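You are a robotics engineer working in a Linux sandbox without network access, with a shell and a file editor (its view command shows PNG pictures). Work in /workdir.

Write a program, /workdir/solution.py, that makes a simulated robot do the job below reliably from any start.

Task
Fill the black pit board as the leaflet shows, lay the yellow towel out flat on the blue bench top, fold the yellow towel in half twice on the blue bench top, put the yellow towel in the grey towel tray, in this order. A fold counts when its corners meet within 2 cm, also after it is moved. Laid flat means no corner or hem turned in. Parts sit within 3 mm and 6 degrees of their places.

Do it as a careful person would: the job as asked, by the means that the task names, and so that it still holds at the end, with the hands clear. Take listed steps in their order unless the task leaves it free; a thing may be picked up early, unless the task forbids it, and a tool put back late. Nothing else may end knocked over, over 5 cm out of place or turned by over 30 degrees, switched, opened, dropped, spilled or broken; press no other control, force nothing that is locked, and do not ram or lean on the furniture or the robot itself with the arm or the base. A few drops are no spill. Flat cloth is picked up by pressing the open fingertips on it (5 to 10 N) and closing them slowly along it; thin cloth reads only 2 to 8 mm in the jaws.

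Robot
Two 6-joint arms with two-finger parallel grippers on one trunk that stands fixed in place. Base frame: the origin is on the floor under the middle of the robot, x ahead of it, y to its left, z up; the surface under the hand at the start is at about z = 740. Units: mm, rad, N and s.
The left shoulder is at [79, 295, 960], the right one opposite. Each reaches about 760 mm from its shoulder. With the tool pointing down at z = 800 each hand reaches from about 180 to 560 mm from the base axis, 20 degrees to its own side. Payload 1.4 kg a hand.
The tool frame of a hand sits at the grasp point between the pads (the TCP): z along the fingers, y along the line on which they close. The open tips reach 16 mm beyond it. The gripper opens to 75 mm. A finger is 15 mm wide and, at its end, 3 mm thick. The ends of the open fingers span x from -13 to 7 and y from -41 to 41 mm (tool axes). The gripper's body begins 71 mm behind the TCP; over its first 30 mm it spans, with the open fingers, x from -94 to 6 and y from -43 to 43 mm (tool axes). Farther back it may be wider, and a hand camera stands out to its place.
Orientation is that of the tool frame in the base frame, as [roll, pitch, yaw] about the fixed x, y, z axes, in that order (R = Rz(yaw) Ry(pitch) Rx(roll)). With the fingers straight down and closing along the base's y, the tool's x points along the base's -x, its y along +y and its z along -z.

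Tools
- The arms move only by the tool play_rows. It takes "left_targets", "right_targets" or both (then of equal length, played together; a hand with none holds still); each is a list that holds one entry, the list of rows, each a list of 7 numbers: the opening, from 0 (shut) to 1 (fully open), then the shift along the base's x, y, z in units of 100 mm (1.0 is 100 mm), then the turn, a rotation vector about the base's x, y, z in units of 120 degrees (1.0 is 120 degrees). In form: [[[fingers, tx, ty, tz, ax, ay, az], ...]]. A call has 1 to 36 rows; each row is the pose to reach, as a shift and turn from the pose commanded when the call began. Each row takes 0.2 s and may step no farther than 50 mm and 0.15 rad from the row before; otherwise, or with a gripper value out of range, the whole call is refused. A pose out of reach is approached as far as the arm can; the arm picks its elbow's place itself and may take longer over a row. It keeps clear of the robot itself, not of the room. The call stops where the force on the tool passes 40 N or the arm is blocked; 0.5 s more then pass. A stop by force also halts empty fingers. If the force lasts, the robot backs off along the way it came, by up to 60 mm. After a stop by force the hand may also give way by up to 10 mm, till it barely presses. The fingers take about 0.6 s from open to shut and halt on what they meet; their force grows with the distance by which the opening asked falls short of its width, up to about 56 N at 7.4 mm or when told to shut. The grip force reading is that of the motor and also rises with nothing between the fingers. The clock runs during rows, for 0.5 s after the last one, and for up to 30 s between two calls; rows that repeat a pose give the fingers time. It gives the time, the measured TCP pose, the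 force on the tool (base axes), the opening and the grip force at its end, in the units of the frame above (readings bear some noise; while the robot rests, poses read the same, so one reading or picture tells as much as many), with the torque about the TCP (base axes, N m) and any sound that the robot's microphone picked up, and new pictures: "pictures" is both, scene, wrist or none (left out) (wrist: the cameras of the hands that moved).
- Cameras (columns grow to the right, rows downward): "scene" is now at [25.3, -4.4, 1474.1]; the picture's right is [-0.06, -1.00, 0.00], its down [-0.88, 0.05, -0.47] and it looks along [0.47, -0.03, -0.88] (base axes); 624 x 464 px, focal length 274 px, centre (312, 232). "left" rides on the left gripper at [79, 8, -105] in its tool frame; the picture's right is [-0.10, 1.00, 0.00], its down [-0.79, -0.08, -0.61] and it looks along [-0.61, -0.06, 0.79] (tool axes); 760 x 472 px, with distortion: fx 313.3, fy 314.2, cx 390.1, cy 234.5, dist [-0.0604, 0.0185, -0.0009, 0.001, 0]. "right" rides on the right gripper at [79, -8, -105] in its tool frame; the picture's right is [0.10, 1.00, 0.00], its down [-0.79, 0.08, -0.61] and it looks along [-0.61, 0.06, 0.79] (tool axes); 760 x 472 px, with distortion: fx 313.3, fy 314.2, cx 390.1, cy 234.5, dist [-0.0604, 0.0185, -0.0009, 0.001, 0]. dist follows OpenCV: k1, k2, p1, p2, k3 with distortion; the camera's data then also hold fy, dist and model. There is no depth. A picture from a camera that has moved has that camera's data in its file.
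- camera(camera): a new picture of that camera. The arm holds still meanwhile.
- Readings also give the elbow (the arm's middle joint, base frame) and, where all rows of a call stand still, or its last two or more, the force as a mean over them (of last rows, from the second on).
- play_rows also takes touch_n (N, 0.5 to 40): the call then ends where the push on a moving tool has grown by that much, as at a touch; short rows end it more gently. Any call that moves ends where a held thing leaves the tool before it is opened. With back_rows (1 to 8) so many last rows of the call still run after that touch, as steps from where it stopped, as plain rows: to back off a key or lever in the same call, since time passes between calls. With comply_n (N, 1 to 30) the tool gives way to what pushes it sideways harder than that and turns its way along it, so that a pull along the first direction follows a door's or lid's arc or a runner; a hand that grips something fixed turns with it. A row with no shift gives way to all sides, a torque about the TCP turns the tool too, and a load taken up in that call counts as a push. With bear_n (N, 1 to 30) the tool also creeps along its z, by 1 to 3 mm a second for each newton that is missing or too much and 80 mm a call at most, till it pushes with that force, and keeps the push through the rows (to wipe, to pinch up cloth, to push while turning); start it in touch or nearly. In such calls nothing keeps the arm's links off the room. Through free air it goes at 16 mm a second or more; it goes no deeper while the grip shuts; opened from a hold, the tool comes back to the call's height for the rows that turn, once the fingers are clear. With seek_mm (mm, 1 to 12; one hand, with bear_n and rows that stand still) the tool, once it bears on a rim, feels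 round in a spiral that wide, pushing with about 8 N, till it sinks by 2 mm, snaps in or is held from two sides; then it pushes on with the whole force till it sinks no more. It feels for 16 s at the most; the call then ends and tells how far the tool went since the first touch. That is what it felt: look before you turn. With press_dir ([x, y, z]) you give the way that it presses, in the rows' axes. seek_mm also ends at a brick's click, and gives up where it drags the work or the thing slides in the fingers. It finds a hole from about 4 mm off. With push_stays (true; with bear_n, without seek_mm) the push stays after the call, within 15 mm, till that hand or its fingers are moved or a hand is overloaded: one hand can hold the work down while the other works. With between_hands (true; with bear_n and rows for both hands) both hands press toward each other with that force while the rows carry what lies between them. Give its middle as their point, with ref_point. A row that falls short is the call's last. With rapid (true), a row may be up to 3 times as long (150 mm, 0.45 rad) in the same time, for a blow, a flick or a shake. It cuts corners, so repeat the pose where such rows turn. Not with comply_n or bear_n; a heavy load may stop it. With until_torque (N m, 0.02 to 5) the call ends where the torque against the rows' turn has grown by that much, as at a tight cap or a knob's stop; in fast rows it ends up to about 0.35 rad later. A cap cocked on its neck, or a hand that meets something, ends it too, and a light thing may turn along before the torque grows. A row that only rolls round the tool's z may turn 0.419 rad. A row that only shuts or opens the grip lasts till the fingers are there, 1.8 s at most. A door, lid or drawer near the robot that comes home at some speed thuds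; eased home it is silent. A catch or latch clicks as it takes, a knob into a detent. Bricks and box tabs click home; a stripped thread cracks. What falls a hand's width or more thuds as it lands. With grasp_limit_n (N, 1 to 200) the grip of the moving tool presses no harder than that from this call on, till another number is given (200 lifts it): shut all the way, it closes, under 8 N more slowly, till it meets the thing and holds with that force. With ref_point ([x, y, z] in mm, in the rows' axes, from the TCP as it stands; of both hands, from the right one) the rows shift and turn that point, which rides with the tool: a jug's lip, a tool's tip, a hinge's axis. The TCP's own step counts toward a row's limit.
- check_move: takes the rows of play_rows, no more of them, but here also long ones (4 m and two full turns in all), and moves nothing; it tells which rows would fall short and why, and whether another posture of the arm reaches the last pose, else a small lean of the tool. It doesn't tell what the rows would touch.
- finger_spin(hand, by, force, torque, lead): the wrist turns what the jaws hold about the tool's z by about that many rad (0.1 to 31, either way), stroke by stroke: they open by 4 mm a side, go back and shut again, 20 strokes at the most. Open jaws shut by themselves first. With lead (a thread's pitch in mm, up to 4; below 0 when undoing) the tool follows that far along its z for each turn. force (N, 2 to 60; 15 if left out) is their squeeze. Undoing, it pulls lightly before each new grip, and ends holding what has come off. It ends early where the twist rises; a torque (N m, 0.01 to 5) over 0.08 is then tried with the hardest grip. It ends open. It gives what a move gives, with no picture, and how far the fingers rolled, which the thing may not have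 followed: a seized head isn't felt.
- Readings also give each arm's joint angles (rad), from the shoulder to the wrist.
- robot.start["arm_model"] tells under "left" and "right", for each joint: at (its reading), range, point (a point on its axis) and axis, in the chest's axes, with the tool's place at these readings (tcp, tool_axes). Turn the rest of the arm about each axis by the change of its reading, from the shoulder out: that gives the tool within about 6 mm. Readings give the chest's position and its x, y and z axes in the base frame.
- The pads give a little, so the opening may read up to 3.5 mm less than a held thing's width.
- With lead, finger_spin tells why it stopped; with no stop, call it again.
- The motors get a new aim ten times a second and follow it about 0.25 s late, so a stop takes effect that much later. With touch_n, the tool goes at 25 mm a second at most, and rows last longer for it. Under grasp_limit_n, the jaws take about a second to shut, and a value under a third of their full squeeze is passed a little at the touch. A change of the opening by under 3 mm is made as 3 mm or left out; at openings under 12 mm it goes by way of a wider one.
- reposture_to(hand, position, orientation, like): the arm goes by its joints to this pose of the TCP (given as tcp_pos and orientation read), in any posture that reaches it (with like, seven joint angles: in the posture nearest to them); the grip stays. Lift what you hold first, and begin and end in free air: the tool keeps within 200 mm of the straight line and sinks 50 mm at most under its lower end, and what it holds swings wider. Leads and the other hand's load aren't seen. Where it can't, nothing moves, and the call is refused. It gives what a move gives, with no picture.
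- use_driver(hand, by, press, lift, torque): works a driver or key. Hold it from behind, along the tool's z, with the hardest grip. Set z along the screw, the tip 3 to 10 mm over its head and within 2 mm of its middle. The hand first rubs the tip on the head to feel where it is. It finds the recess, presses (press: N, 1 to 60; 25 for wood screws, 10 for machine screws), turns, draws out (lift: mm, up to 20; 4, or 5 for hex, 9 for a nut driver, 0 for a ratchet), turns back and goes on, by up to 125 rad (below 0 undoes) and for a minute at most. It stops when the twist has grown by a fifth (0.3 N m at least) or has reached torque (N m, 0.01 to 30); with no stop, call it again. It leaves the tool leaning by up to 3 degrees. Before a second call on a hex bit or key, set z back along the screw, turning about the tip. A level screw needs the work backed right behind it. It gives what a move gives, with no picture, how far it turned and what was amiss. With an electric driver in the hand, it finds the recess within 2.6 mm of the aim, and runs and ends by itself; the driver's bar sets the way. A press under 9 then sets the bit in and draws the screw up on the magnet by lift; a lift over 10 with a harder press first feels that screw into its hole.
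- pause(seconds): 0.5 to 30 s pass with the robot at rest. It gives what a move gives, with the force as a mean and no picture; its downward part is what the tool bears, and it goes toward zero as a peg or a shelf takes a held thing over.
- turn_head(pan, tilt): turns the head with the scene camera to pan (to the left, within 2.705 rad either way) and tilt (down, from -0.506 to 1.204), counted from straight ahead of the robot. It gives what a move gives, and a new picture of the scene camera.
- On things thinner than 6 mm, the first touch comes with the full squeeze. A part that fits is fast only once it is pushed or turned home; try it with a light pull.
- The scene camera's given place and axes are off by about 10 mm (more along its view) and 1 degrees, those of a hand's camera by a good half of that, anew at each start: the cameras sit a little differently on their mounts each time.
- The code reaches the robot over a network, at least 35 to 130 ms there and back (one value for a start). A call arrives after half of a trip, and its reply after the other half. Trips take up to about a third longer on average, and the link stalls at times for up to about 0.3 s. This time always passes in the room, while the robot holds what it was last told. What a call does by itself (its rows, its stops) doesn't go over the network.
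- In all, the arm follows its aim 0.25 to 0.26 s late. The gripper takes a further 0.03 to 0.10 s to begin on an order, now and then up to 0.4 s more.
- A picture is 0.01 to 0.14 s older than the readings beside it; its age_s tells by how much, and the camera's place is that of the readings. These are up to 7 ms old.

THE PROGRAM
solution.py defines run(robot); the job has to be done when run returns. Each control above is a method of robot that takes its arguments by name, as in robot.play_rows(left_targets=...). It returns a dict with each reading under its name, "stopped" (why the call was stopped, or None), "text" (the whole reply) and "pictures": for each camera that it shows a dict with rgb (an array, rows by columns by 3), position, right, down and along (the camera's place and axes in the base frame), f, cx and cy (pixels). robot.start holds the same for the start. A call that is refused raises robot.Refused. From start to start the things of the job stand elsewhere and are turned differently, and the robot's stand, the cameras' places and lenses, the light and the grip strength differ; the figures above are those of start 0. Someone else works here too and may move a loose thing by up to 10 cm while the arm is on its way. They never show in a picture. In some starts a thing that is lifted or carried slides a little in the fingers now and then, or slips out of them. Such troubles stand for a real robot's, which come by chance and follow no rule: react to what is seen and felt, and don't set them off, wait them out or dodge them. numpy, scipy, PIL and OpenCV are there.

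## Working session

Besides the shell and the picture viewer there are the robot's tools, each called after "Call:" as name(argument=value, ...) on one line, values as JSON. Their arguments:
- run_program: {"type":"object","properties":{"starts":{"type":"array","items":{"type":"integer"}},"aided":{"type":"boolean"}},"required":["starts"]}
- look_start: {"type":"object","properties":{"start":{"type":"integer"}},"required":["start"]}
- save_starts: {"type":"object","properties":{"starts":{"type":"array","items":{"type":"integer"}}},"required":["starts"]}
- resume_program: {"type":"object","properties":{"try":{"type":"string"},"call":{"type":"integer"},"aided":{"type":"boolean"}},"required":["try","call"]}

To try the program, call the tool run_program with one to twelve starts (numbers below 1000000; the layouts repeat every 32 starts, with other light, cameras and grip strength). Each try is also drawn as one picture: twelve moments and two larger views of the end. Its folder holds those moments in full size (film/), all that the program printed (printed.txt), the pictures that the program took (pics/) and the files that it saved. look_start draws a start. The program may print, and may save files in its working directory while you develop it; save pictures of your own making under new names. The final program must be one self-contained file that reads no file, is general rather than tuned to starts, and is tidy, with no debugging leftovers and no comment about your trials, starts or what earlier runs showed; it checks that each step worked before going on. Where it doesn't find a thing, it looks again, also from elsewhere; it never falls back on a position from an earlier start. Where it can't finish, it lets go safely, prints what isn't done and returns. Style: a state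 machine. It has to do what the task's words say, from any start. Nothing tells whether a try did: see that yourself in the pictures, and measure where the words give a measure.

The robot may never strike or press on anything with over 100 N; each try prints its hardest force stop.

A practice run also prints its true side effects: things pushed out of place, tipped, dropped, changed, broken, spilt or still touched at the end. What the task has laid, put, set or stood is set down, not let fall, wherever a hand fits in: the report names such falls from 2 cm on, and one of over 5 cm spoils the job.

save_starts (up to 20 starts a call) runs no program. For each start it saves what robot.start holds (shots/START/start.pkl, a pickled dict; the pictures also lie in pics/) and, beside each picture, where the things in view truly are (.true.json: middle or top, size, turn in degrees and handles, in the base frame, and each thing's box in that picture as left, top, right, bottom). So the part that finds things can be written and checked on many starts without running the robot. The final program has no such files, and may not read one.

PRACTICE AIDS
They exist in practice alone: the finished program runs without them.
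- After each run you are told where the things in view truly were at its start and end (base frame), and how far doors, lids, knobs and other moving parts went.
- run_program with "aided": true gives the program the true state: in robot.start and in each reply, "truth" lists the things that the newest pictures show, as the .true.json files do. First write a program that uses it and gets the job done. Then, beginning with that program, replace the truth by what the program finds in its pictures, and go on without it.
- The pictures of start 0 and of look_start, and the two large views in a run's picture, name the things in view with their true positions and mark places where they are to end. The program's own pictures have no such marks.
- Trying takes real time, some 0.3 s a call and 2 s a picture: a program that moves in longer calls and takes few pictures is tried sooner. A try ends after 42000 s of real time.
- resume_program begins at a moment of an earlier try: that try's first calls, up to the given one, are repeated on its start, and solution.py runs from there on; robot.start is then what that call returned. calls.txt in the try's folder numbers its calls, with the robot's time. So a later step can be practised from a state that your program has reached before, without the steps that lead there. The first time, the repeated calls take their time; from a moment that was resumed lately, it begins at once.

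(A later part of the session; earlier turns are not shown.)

```bash
cd /workdir; wc -l src/* dev/*.py; cat dev/build.sh
```

```text
   108 src/10_geometry.py
    43 src/20_kinematics.py
   257 src/30_vision.py
   170 src/40_models.py
   213 src/45_finding.py
   115 src/47_towel_sight.py
   257 src/50_arms.py
   225 src/60_moving.py
   433 src/70_parts.py
   230 src/75_strokes.py
   302 src/80_towel.py
   199 src/90_job.py
    44 dev/common.py
    21 dev/corner_stats.py
    12 dev/crops.py
    24 dev/dry.py
    23 dev/ex1.py
    42 dev/ex10.py
    19 dev/ex11.py
    26 dev/ex2.py
    23 dev/ex3.py
     6 dev/ex4.py
    40 dev/ex5.py
    66 dev/ex6.py
    79 dev/ex7.py
    20 dev/ex8.py
    11 dev/ex9.py
    34 dev/fake.py
    15 dev/heads.py
    15 dev/hook.py
    78 dev/kin0.py
    27 dev/lab.py
    30 dev/lab_fold.py
    53 dev/lib.py
    56 dev/mock.py
    35 dev/mock_towel.py
    12 dev/mont.py
     9 dev/pics.py
     9 dev/pinches.py
    14 dev/short.py
    18 dev/state.py
    13 dev/story.py
     5 dev/sub.py
     8 dev/tips.py
    41 dev/towel_log.py
    15 dev/towel_story.py
     1 dev/variant.py
  3496 total
#!/bin/bash
# build.sh [dev files...] : concatenates src (+ dev additions) into solution.py
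cd /workdir
python - "$@" <<'P'
import glob,sys
parts=[open(f).read().strip('\n') for f in sorted(glob.glob('src/[0-9]*.py'))+sys.argv[1:]]
open('solution.py','w').write('\n\n\n'.join(parts)+'\n')
compile(open('solution.py').read(),'solution.py','exec')
P
grep -hoE '^(def |class )?[A-Za-z_]+( =|\(|:)' src/[0-9]*.py | sed -E 's/^(def|class) //; s/( =|\(|:)//' | sort | uniq -d | sed 's/^/DUPLICATE /'
```

```bash
cd /workdir; cat src/90_job.py
```

```text
# ---------------------------------------------------------------- the job as a state machine

SETBACKS_ALLOWED = 16
LAYINGS_ALLOWED = 14
UNCOVERINGS_ALLOWED = 5
MISHAPS = (Trouble, ArithmeticError, LookupError, ValueError, cv2.error)


class Job:
    """Each state does one step and gives the state that follows; the next one begins by checking that step."""

    def __init__(self, robot):
        self.rig, self.scene = Rig(robot), Scene()
        self.mover = Mover(self.rig, self.scene)
        self.handler, self.stroker = Handler(self.mover), Stroker(self.mover)
        self.folder = Folder(self.stroker)
        self.spreader = Spreader(self.folder)
        self.arms = self.rig.arms
        self.stage = self.get_ready
        self.setbacks = self.uncoverings = self.layings = self.folds = 0
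        self.part = self.tray_home = self.way = None
        self.stowed = False

    def run(self):
        state = self.stage
        while state:
            try:
                state = state()
            except MISHAPS as mishap:
                print(f"Setback: {mishap}.")
                self.setbacks += 1
                state = self.recover if self.setbacks <= SETBACKS_ALLOWED else self.give_up

    def must_find(self, view, thing):
        fit = self.scene.find(view, thing, least=0.5)
        if not fit:
            raise Trouble(f"the {thing.name} is not to be seen")
        return fit.T

    def survey(self):
        """Look at all things from the head."""
        self.mover.park()
        scene, view = self.scene, self.rig.head_view()
        if scene.board.T is None:
            scene.board.T = self.must_find(view, scene.board)
        else:
            seen = scene.find(view, scene.board, scene.board.spot()[0], least=0.5)
            if seen and norm(seen.T[:2, 3] - scene.board.T[:2, 3]) > 10:
                scene.board.T = seen.T
        scene.find_leaflet(view)
        scene.find_towel(view)
        scene.tray.T = self.must_find(view, scene.tray)
        scene.glimpse(view, [part for part in scene.parts if part.seat is None])

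    def align_head(self):
        """Correct the head camera's pose by the bench top and the robot's deck."""
        self.rig.head_error = np.eye(4)
        view = self.rig.head_view()
        self.rig.head_error = inv(view.T) @ self.scene.find_bench(view)

    def get_ready(self):
        self.mover.park()
        self.rig.call("turn_head", pan=0.04 * self.setbacks * (-1) ** self.setbacks, tilt=1.05)
        for arm in self.arms.values():
            find_mount(self.rig, arm)
        self.scene.board.T = None
        self.align_head()
        self.survey()
        return self.calibrate_arms

    def calibrate_arms(self):
        for hand in ("right", "left"):
            arm = self.arms[hand]
            calibrate(arm, board_sightings(self.mover, arm), self.scene.board)
            self.mover.travel(arm, parked(hand), rest=0)
        self.stage = self.find_part
        return self.stage

    def find_part(self):
        self.part = next((part for part in self.scene.parts if part.seat is None), None)
        if not self.part:
            return self.check_board
        found = self.handler.locate(self.part, self.handler.picker(self.part))
        if (not found or self.handler.is_covered(self.part)) and self.uncoverings < UNCOVERINGS_ALLOWED:
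            return self.uncover_part
        return self.seat_part if found else self.give_up

    def uncover_part(self):
        self.uncoverings += 1
        self.spreader.uncover(self.part, self.uncoverings)
        self.survey()
        return self.find_part

    def seat_part(self):
        self.handler.seat(self.handler.fetch(self.part))
        return self.find_part

    def check_board(self):
        for part in self.handler.astray(self.scene.seated()):
            part.seat = part.T = None
        if len(self.scene.seated()) < len(self.scene.parts):
            self.stage = self.find_part
            raise Trouble("a part is not in its place")
        self.stage = self.finish if self.stowed else self.see_towel
        return self.stage

    def see_towel(self):
        """Check the last step by the towel's shape, and choose the next."""
        self.survey()
        towel = self.scene.towel
        if not towel:
            raise Trouble("the towel is not to be seen")
        if self.folds == 2 and is_stack(towel):
            return self.put_tray_back if lies_in(self.scene.tray, towel) else self.stow
        if self.folds == 1 and is_strip(towel):
            return self.fold_again
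        self.folds = 0
        return self.fold if is_flat(towel) and self.folder.scheme(towel.quad()) else self.lay_out

    def lay_out(self):
        self.layings += 1
        if self.layings > LAYINGS_ALLOWED:
            return self.give_up
        place, shift = self.spreader.make_room()
        if shift.any():
            self.tray_home = self.scene.tray.spot()[0] if self.tray_home is None else self.tray_home
            self.spreader.slide_tray(shift)
        elif not self.spreader.spread(place, USUAL_FACING):
            self.spreader.draw_near(place)
        return self.see_towel

    def fold(self):
        _, setback, self.way = self.folder.scheme(self.scene.towel.quad())
        self.folder.fold(setback, self.way)
        self.folds = 1
        return self.see_towel

    def fold_again(self):
        strip = self.scene.towel.quad()
        costs = {way: self.folder.finishing(strip, way) + 2 * (way != self.way) for way in (1, -1)}
        self.way = min(costs, key=costs.get)
        self.folds = 1 if costs[self.way] < math.inf else 0
        self.stroker.stroke(self.folds and self.folder.second_fold(strip, self.way), END)
        self.folds = 2
        return self.see_towel

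    def stow(self):
        route = self.folder.stowing(self.scene.towel.quad(), self.way)
        self.folds = 2 if route else 0
        self.stroker.stroke(route, STACK)
        return self.see_towel

    def put_tray_back(self):
        shift = np.zeros(3) if self.tray_home is None else self.tray_home - self.scene.tray.spot()[0]
        if norm(shift) > 20:
            self.spreader.slide_tray(shift)
            return self.see_towel
        self.stowed = True
        return self.check_board

    def finish(self):
        self.mover.park()
        print("The board is filled, and the folded towel lies in the tray.")

    def recover(self):
        """Put down what the hands hold, look at everything anew and take up the stage again."""
        self.free_hands()
        if self.stage not in (self.get_ready, self.see_towel):
            self.survey()
        return self.stage

    def free_hands(self):
        self.stroker.set_down()
        for arm in self.arms.values():
            if arm.held and arm.width < arm.held.width - 5:
                arm.held = None
        holding = [arm for arm in self.arms.values() if arm.held]
        if len(holding) == 2:
            self.rig.grip({holding[0]: holding[0].held.width + 2 * PLAY}, grasp_limit_n=200)
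            holding.pop(0).held = None
        for arm in holding:
            self.handler.put_aside(arm)
        self.rig.grip({arm: 50 for arm in self.arms.values()}, grasp_limit_n=200)

    def give_up(self):
        """Let go safely and tell what is left."""
        for step in (self.free_hands, self.mover.park):
            try:
                step()
            except MISHAPS as mishap:
                print(f"Could not get clear: {mishap}.")
        undone = [f"the {part.name} is not on the board" for part in self.scene.parts if part.seat is None]
        undone += ["the towel is not folded twice"] * (self.folds < 2)
        undone += ["the towel is not in the tray, or the tray is not back in its place"] * (not self.stowed)
        print(f"Not done: {'; '.join(undone or ['the last check'])}.")


def run(robot):
    Job(robot).run()
```

```bash
cd /workdir; cat src/70_parts.py
```

```text
# ---------------------------------------------------------------- handling the parts

PAD = np.array([-1.5, 0.0, 9.5])
PLAY = 12.0
SQUEEZE = 45
LEANS = range(-20, 41, 10)


Style = collections.namedtuple("Style", "lean skew roll grip", defaults=(0, 0, 0))
Style.__doc__ = "How to take a part: the hand's lean, turn off the part's axis and roll about it; which grip of a pen."


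def holding(point, heading, lean, floor=-math.inf, roll=0.0, width=0.0):
    """The tool pose with the pads at a point, or as near over it as the fingertips stay above a floor."""
    T = pose(point, rz(heading) @ rx(roll) @ ry(math.pi - lean)) @ pose(-PAD)
    lowest = apply(T, [[x, y * width / 2, 16.2] for x in (-5.5, 6.5) for y in (-1, 1)])[:, 2].min()
    return shifted(T, UP * max(0.0, floor - lowest))


def grasps(part, T, style):
    """Tool poses for taking a part that rests at T."""
    turn = part.spot(T)[1] + rad(style.skew)
    if isinstance(part, Pen):
        point = apply(T, [0, 0, part.grips[style.grip]])
        return [holding(point, turn, rad(style.lean), point[2] - part.width / 2 + 1.5, rad(style.roll), part.width)]
    headings = turn + np.radians(np.arange(90, 450, 60 if part.period < rad(90) else 20))
    floor = max(T[2, 3], BENCH - 1) + part.flange + 2
    return [holding(T[:3, 3], heading, rad(style.lean), floor) for heading in headings]


def makeshift_styles(part):
    """All ways to take a part just to move it, and what each costs."""
    if isinstance(part, Pen):
        styles = itertools.product((-15, 0, 15, 30), (0, 180), (0, -12, 12, -22, 22, -32, 32), (0, 1))
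    else:
        styles = itertools.product(range(-45, 46, 5), (0, -15, 15, 30))
    styles = [Style(*style) for style in styles]
    return {s: abs(s.lean - 15) / 30 + abs(wrap(s.skew, 180)) / 15 + abs(s.roll) / 10 for s in styles}


def resting_hold(part, style):
    """A part's pose in the hand that has taken it off the bench."""
    T = part.at([0, 0], 0)
    return inv(grasps(part, T, style)[0]) @ T


def upright_hold(part, lean, side=1):
    """A part's pose in the hand that seats it. A pen is gripped across its clip's direction."""
    if isinstance(part, Pen):
        return inv(holding([0, 0, part.grips[1]], side * rad(90), rad(lean)))
    return resting_hold(part, Style(lean))


def hands_apart(part, giving, taking):
    """The gap between two hands that hold one part so."""
    return gap_between(*(placed(inv(hold), hand_balls(part.width + 2 * PLAY)) for hold in (giving, taking)))


def fitting_styles(part, leans):
    """The ways to take a part after which it can be seated with one of these leans, and what each costs."""
    if isinstance(part, Ring):
        return {Style(lean): cost for lean, cost in leans.items()}
    styles = {}
    for style in [Style(lean, skew) for lean in LEANS for skew in (0, 180)]:
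        gaps = {lean: hands_apart(part, resting_hold(part, style), upright_hold(part, lean)) for lean in leans}
        styles[style] = abs(style.lean - 15) / 20 + min(leans[lean] + crowding(gaps[lean]) for lean in leans)
    return styles


class Handler:
    """Takes the parts off the bench and seats them on the board."""

    def __init__(self, mover):
        self.mover, self.rig, self.scene, self.arms = mover, mover.rig, mover.scene, mover.arms

    def handiest(self, arm, choices, clearance, width, rise):
        """The best of some (cost, tool pose, ...) choices that the arm can come down to from `rise` above."""

        def tightness(choice):
            return crowding(min(clearance(shifted(choice[1], UP * z), width, True, False) for z in (0, rise / 2, rise)))

        choices = [(c[0] + max(strain(arm, c[1]), strain(arm, shifted(c[1], UP * rise))), *c[1:]) for c in choices]
        return least_costly(choices, tightness)

    def seating(self, arm, part, hold):
        """The best (cost, tool pose, the part's pose on the board) for a part that is held so, or None."""
        board, choices = self.scene.board, []
        taken = [other.seat[:3, 3] for other in self.scene.seated()]
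        for seat, turn in itertools.product(part.seats, range(0, 360, 15)):
            if all(norm(seat - other) > 10 for other in taken):
                place = pose(seat, rz(rad(turn)))
                unlike = isinstance(part, Ring) and abs(wrap(rad(turn), part.period)) > 0.01
                far_first = 8 - norm(apply(board.T, seat) - shoulder(arm.hand)) / 100
                choices.append((0.8 * unlike + far_first, board.T @ place @ inv(hold), place))
        return self.handiest(arm, choices, self.mover.room(arm, part, other=False), part.width + 9, part.depth + 22)

    def seating_leans(self, part):
        """The arm that is to seat a part, and what each lean of its hand costs there."""
        for arm in self.by_nearness(self.scene.board.middle()):
            seatings = {lean: self.seating(arm, part, upright_hold(part, lean)) for lean in LEANS}
            costs = {lean: best[0] + abs(lean - 15) / 20 for lean, best in seatings.items() if best}
            if costs:
                return arm, costs
        raise Trouble(f"the place of the {part.name} is out of reach")

    def by_nearness(self, point):
        return sorted(self.arms.values(), key=lambda arm: norm(point - shoulder(arm.hand)))

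    def best_grasp(self, arm, part, styles, T=None, but=()):
        """The best (cost, tool pose, style) for taking a part, given what each style costs later, or None."""
        choices = [
            (cost + arm.distance(G) / 6, G, style)
            for style, cost in styles.items()
            for G in grasps(part, part.T if T is None else T, style)
        ]
        return self.handiest(arm, choices, self.mover.room(arm, part, *but, other=False), part.width + PLAY, 40)

    def is_covered(self, part):
        """Whether the towel lies on a part, or so near it that the fingers would catch the cloth."""

        def can_take(*but):
            return any(self.best_grasp(arm, part, makeshift_styles(part), but=but) for arm in self.arms.values())

        return self.scene.covers(part) or not can_take() and can_take(self.scene.heap)

    def recognise(self, view, part, close=False):
        """Update a resting part's pose from a hand's picture; tells whether it was seen."""
        fit = resting_fit(view.among(self.scene.things(part)), part, part.T)
        if not close and (fit.share < 0.75 or fit.count < 30):
            other = self.scene.find(view, part, part.spot()[0], least=0.45)
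            fit = other if other and other.share > fit.share else fit
        if fit.share < 0.4 or fit.count < 25:
            return False
        part.T = fit.T
        return True

    def confirm(self, part, first):
        """Get a close look at a resting part, with a certain arm if that can; tells whether it is there."""
        for arm, distances in ((first, (230, 280, 340)), (first, (400, 330, 460)), (self.mover.other(first), (300, 400))):
            view = self.mover.look_at(arm, part.middle(), distances)
            if view and self.recognise(view, part):
                return True
        part.T = None
        return False

    def locate(self, part, first):
        """Tells whether a part rests where it was seen or, failing that, anywhere else on the bench."""
        if part.T is not None and self.confirm(part, first):
            return True
        middle = self.scene.bench.T[1, 3]
        spots = [np.array([x, middle + y, BENCH]) for x in (200, 520) for y in (420, 140, -140, -420)]
        for spot in sorted(spots, key=lambda spot: abs(spot[1] - first.T[1, 3]) + spot[0]):
            view = self.mover.look_at(self.by_nearness(spot)[0], spot, (380, 320, 460))
            fit = view and self.scene.find(view, part, least=0.45)
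            if fit:
                part.T = fit.T
                if self.confirm(part, first):
                    return True
        return False

    def inspect(self, part, first):
        if not self.locate(part, first):
            raise Trouble(f"the {part.name} is nowhere to be seen")

    def picker(self, part):
        """The arm that is to take a part off the bench; a pen changes hands before it is seated."""
        seater = self.seating_leans(part)[0]
        return self.mover.other(seater) if isinstance(part, Pen) else seater

    def fetch(self, part):
        """Get a part that has been located into the hand that is to seat it; gives that arm."""
        (seater, leans), picker = self.seating_leans(part), self.picker(part)
        styles = fitting_styles(part, leans)
        if not self.best_grasp(picker, part, styles):
            self.bring_nearer(part, picker, styles)
        self.pick(picker, part, styles)
        if picker.width > part.width + 1.5:
            raise Trouble(f"the {part.name} does not sit square in the jaws")
        if picker is not seater:
            self.hand_over(picker, seater, leans)
        return seater

    def bring_nearer(self, part, picker, styles):
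        """Move a part to where it can be taken in one of the styles."""
        anyhow = makeshift_styles(part)
        for arm in self.by_nearness(part.middle()):
            if self.best_grasp(arm, part, anyhow):
                self.pick(arm, part, anyhow)
                self.put_aside(arm, lambda T: self.best_grasp(picker, part, styles, T))
                return self.inspect(part, picker)
        raise Trouble(f"the {part.name} cannot be taken where it lies")

    def hover(self, arm, part, styles):
        """Get over a resting part and see that it is still there; gives the pose for taking it."""
        for _ in range(4):
            best = self.best_grasp(arm, part, styles)
            if not best:
                raise Trouble(f"the {part.name} cannot be taken where it lies")
            self.mover.travel(arm, shifted(best[1], UP * 40), margin=20)
            if self.recognise(self.rig.hand_view(arm), part, close=True):
                grasp = min(grasps(part, part.T, best[2]), key=lambda G: strides(G, best[1]))
                if norm(grasp[:3, 3] - best[1][:3, 3]) < 16 and strides(grasp, best[1]) < 4.5:
                    return grasp
            else:
                self.inspect(part, arm)
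        raise Trouble(f"the {part.name} does not keep still")

    def pick(self, arm, part, styles):
        """Take a part off the bench in one of the styles; higher up where the jaws meet its flange."""
        arm.opening = part.width + PLAY + 8
        grasp = self.hover(arm, part, styles)
        arm.opening = part.width + PLAY
        self.rig.settle({arm: shifted(grasp, UP * 22)}, tries=1)
        self.rig.settle({arm: shifted(grasp, UP * 6)}, tries=1, speed=0.3)
        for rise in (0, 4, 8):
            self.rig.settle({arm: shifted(grasp, UP * rise)}, within=1.5, tries=2, speed=0.2)
            self.rig.grip({arm: 0}, grasp_limit_n=SQUEEZE)
            if arm.width < part.width + 6.5:
                break
            self.rig.grip({arm: part.width + PLAY + 4}, grasp_limit_n=200)
        self.note_hold(arm, part)
        self.rig.lift([arm], 25)
        self.check_hold(arm)

    def note_hold(self, arm, part):
        """Reckon with a part in the jaws, which have set it square between them."""
        hold = inv(arm.T) @ part.T
        axis = hold[:3, 2]
        hold = pose(hold[:3, 3], rotm(np.cross(axis, unit(axis * [1, 0, 1]))) @ hold[:3, :3])
        gripped = apply(hold, [0, 0, (PAD - hold[:3, 3]) @ hold[:3, 2]])
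        arm.held, arm.hold = part, shifted(hold, [0, -gripped[1], 0])
        self.check_hold(arm)

    def check_hold(self, arm):
        part = arm.held
        part.T = arm.T @ arm.hold
        if not part.width - 5 < arm.width < part.width + 6.5:
            arm.held, part.T = None, part.at(*part.spot())
            raise Trouble(f"the {part.name} is not in the jaws")

    def refit_hold(self, arm, view):
        """Measure how the part sits in the jaws."""
        part, fits = arm.held, []
        view, pad = view.among(self.scene.things(part)), arm.T @ pose(PAD)
        solids = [moved(solid, pose(-PAD) @ arm.hold) for solid in part.solids]
        for shift, tip in ((0, 0), (5, 0), (0, 8), (0, -8)):
            T = pad @ pose([0, 0, shift], ry(rad(tip)))
            fits.append(Fit([view], solids, T, [3, 0.5, 3, 1, 5, 1], pad, (14, 8, 5, 3, 2), BENCH_BLUE))
            if fits[-1].share > 0.8:
                break
        best = max(fits, key=lambda fit: fit.count)
        if best.share > 0.5 and best.count > 25:
            arm.hold = inv(arm.T) @ best.T @ pose(-PAD) @ arm.hold
        self.check_hold(arm)

    def meeting(self, giver, taker, leans):
        """The best (cost, giver's pose, taker's pose, taker's hold) for passing a pen on, low over the bench."""
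        part, choices = giver.held, []
        backs = {giver: pose([0, 0, -50]), taker: pose([0, 0, -part.clear - 12])}
        holds = [(cost, upright_hold(part, lean, side)) for lean, cost in leans.items() for side in (1, -1)]
        holds = [(cost + crowding(hands_apart(part, giver.hold, hold), 1.0), hold) for cost, hold in holds]
        turns = Rotation.random(1500, random_state=0).as_matrix()
        turns = turns[turns[:, 2, 2] < 0.2]
        places = itertools.cycle(itertools.product((300, 370), (-120, -40, 40), (830, 870, 930, 1000)))
        for R, place in zip(turns, places):
            G = pose(place, R)
            own = strain(giver, G) + (place[2] - 830) / 60 + giver.distance(G) / 8
            for cost, hold in sorted(holds, key=lambda entry: entry[0])[:4] if own < 10 else ():
                T = G @ giver.hold @ inv(hold)
                apart = strain(taker, T @ backs[taker]) + strain(giver, G @ backs[giver])
                choices.append((own + cost + max(strain(taker, T), apart), G, T, hold))
        rooms = {arm: self.mover.room(arm, other=False) for arm in (giver, taker)}

        def tightness(choice):
            G, T, wide = choice[1], choice[2], part.width + 2 * PLAY
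            around = [rooms[a](P @ back, wide) for a, P in ((giver, G), (taker, T)) for back in (pose(), backs[a])]
            arms = gap_between(giver.balls(G, wide, False), taker.balls(T, wide))
            return crowding(min(around) - 12) + crowding(arms, 1.0)

        return least_costly(choices, tightness)

    def hand_over(self, giver, taker, leans):
        """Pass a pen to the other hand, which takes it from its upper end."""
        part = giver.held
        self.refit_hold(giver, self.rig.hand_view(giver))
        best = self.meeting(giver, taker, leans)
        if not best:
            raise Trouble(f"the hands cannot meet to pass the {part.name}")
        hold, taker.opening = best[3], part.width + 2 * PLAY
        self.mover.travel(giver, best[1], margin=20)
        self.refit_hold(giver, self.rig.hand_view(giver))
        self.mover.travel(taker, part.T @ inv(hold) @ pose([0, 0, -part.clear - 12]), margin=20)
        for back in (part.clear - 25, 20, 0):
            self.check_hold(giver)
            view = self.rig.hand_view(taker).among(self.scene.things(part) + gripper(giver.T, giver.width))
            guess = slide(view, part.solids, [part.T], 30, BENCH_BLUE)[:1] or [(0, part.T)]
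            fit = Fit([view], part.solids, guess[0][1], [4, 4, 4, 1.5, 1.5, 1.5], part.T, behind=BENCH_BLUE)
            part.T = fit.T if fit.share > 0.5 and fit.count > 25 else part.T
            self.rig.settle({taker: part.T @ inv(hold) @ pose([0, 0, -back])}, 1.5, 1 if back else 2, 0.3)
        self.rig.grip({taker: 0}, grasp_limit_n=SQUEEZE)
        self.note_hold(taker, part)
        self.rig.grip({giver: part.width + 2 * PLAY}, grasp_limit_n=200)
        giver.held = None
        self.rig.straight({giver: giver.T @ pose([0, 0, -50])}, 0.5)
        self.check_hold(taker)
        self.mover.step_aside(giver)

    def lower(self, arm, goal):
        """Let the held part down in steps, as the soft joints lag; gives how far above the goal it stays."""
        for _ in range(8):
            height = arm.T[2, 3] - goal[2, 3]
            if height < 1.5 or arm.force[2] > 5:
                break
            self.rig.settle({arm: shifted(goal, UP * max(height - 14, -1.5))}, tries=1, speed=0.2)
        return arm.T[2, 3] - goal[2, 3]

    def let_go(self, arm, rise):
        part, arm.held = arm.held, None
        self.rig.grip({arm: part.width + 9}, grasp_limit_n=200)
        self.rig.settle({arm: shifted(arm.T, UP * rise)}, within=10, tries=2)

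    def put_aside(self, arm, suits=lambda T: True):
        """Set the part in the jaws down on a free spot of the bench; a pen as flat as the hand allows."""
        part, choices = arm.held, []
        low, high = self.scene.bounds()
        slants = (0, 20, 40, 60) if isinstance(part, Pen) else (0,)
        for x, y, turn, slant in itertools.product(range(250, 480, 45), range(-280, 281, 70), range(0, 360, 30), slants):
            if x > low[0] + part.radius + 15 and low[1] + 100 < y < high[1] - 100:
                T = part.at([x, y], rad(turn))
                if isinstance(part, Pen):
                    T = T @ pose(R=ry(rad(-slant)) @ rz(-bearing(arm.hold[2, :2])))
                choices.append((abs(x - 340) / 100 + abs(y) / 150 + slant / 2, T @ inv(arm.hold), T))
        clearance, things = self.mover.room(arm, other=False), self.scene.obstacles(part)

        def tightness(choice):
            room = min(clearance(choice[1], part.width + 9, True, False), gap(placed(choice[2], part.balls), things) - 25)
            return crowding(room) if room < 3 or suits(choice[2]) else math.inf

        choices = [(c + max(strain(arm, G), strain(arm, shifted(G, UP * 40))), G, T) for c, G, T in choices]
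        best = least_costly(choices, tightness)
        if not best:
            raise Trouble(f"there is no free spot for the {part.name}")
        self.mover.travel(arm, shifted(best[1], UP * 25), margin=20)
        self.lower(arm, best[1])
        part.T = part.at(*part.spot(best[2]))
        self.let_go(arm, 50)

    def sight_seat(self, arm):
        """Look at the board and at the part in the jaws, in one picture; tells whether the board was seen."""
        view = self.rig.hand_view(arm)
        self.check_hold(arm)
        fit = self.mover.refit_board(view, reach=0) or self.mover.refit_board(view, reach=50)
        if fit:
            self.scene.board.T = fit.T
        if isinstance(arm.held, Ring):
            self.refit_hold(arm, view)
        return fit is not None

    def over_seat(self, arm, place, height):
        return self.scene.board.T @ shifted(place, UP * height) @ inv(arm.hold)

    def approach_seat(self, arm):
        """Carry the part in the jaws to above its place, wherever the board is by then; gives that place."""
        part, board = arm.held, self.scene.board
        for _ in range(4):
            best = self.seating(arm, part, arm.hold)
            if not best:
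                raise Trouble(f"the {part.name} cannot be seated as it is held")
            self.mover.travel(arm, self.over_seat(arm, best[2], part.depth + 40), margin=20)
            if not self.sight_seat(arm):
                self.mover.find_board(arm)
            elif norm(part.T[:2, 3] - (board.T @ best[2])[:2, 3]) < 20:
                return best[2]
        raise Trouble("the board does not keep still")

    def insert(self, arm, place, feel):
        """Line the part up over its place and let it down, feeling round if need be; tells whether it went home."""
        part = arm.held
        for height in (14, 9, 7, 7, 7):
            self.rig.settle({arm: self.over_seat(arm, place, part.depth + height)}, tries=1, speed=0.35)
            if not self.sight_seat(arm):
                return False
            miss = (inv(self.scene.board.T @ place) @ part.T)[:3, 3] - UP * part.depth
            if norm(miss[:2]) < 1.0 and miss[2] < 13:
                break
        home = self.over_seat(arm, place, 0)
        if self.lower(arm, home) > part.leeway and feel:
            self.rig.press([arm], 6, 2, seek_mm=5)
            self.rig.ease_off(arm)
            self.lower(arm, home)
        self.check_hold(arm)
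        return arm.T[2, 3] - home[2, 3] < part.leeway

    def seat(self, arm):
        """Set the part in the jaws on its peg or into its tube, and let go.

        A pen is seen end on, so its slant in the jaws is unsure: each attempt allows for another.
        """
        part, hold = arm.held, arm.hold
        for attempt, slant in enumerate((0, 2.3, -2.3, 4.6, -4.6)):
            if isinstance(part, Pen):
                arm.hold = pose(PAD, ry(rad(slant))) @ pose(-PAD) @ hold
            place = self.approach_seat(arm)
            if self.insert(arm, place, attempt > 0 and isinstance(part, Ring)):
                part.seat = place
                return self.let_go(arm, part.clear)
            self.rig.lift([arm], part.depth + 20)
        raise Trouble(f"the {part.name} did not go home")

    def at_home(self, view, part):
        """How much of a seated part's outline shows where it should; None if too little of it is in sight."""
        view = view.among(self.scene.things(part))
        crisp = [solid for solid in part.solids if not solid.shiny]
        fit = Fit([view], crisp, part.T, [1, 1, 1, 2, 2, 20], reaches=(4, 3, 2), behind=BENCH_BLUE)
        return fit.share if len(fit.edges[0][3]) > 14 else None

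    def astray(self, parts):
        """Those of the parts, thought seated, that no view of the board shows in their places."""
        board, doubts = self.scene.board, {part: [] for part in parts}
        arm = self.by_nearness(board.middle())[0]
        self.mover.find_board(arm)
        seen_from = []
        for T in self.mover.viewpoints(arm, board.middle(), (260, 320, 380), margin=50):
            if doubts and len(seen_from) < 4 and all(strides(T, other) > 4 for other in seen_from):
                seen_from.append(T)
                self.mover.travel(arm, T)
                view = self.rig.hand_view(arm)
                fit = self.mover.refit_board(view)
                if fit:
                    board.T = fit.T
                    shares = {part: self.at_home(view, part) for part in doubts}
                    doubts = {part: doubts[part] + [s] * (s is not None) for part, s in shares.items() if (s or 0) < 0.4}
        return [part for part, shares in doubts.items() if len(shares) > 1]
```

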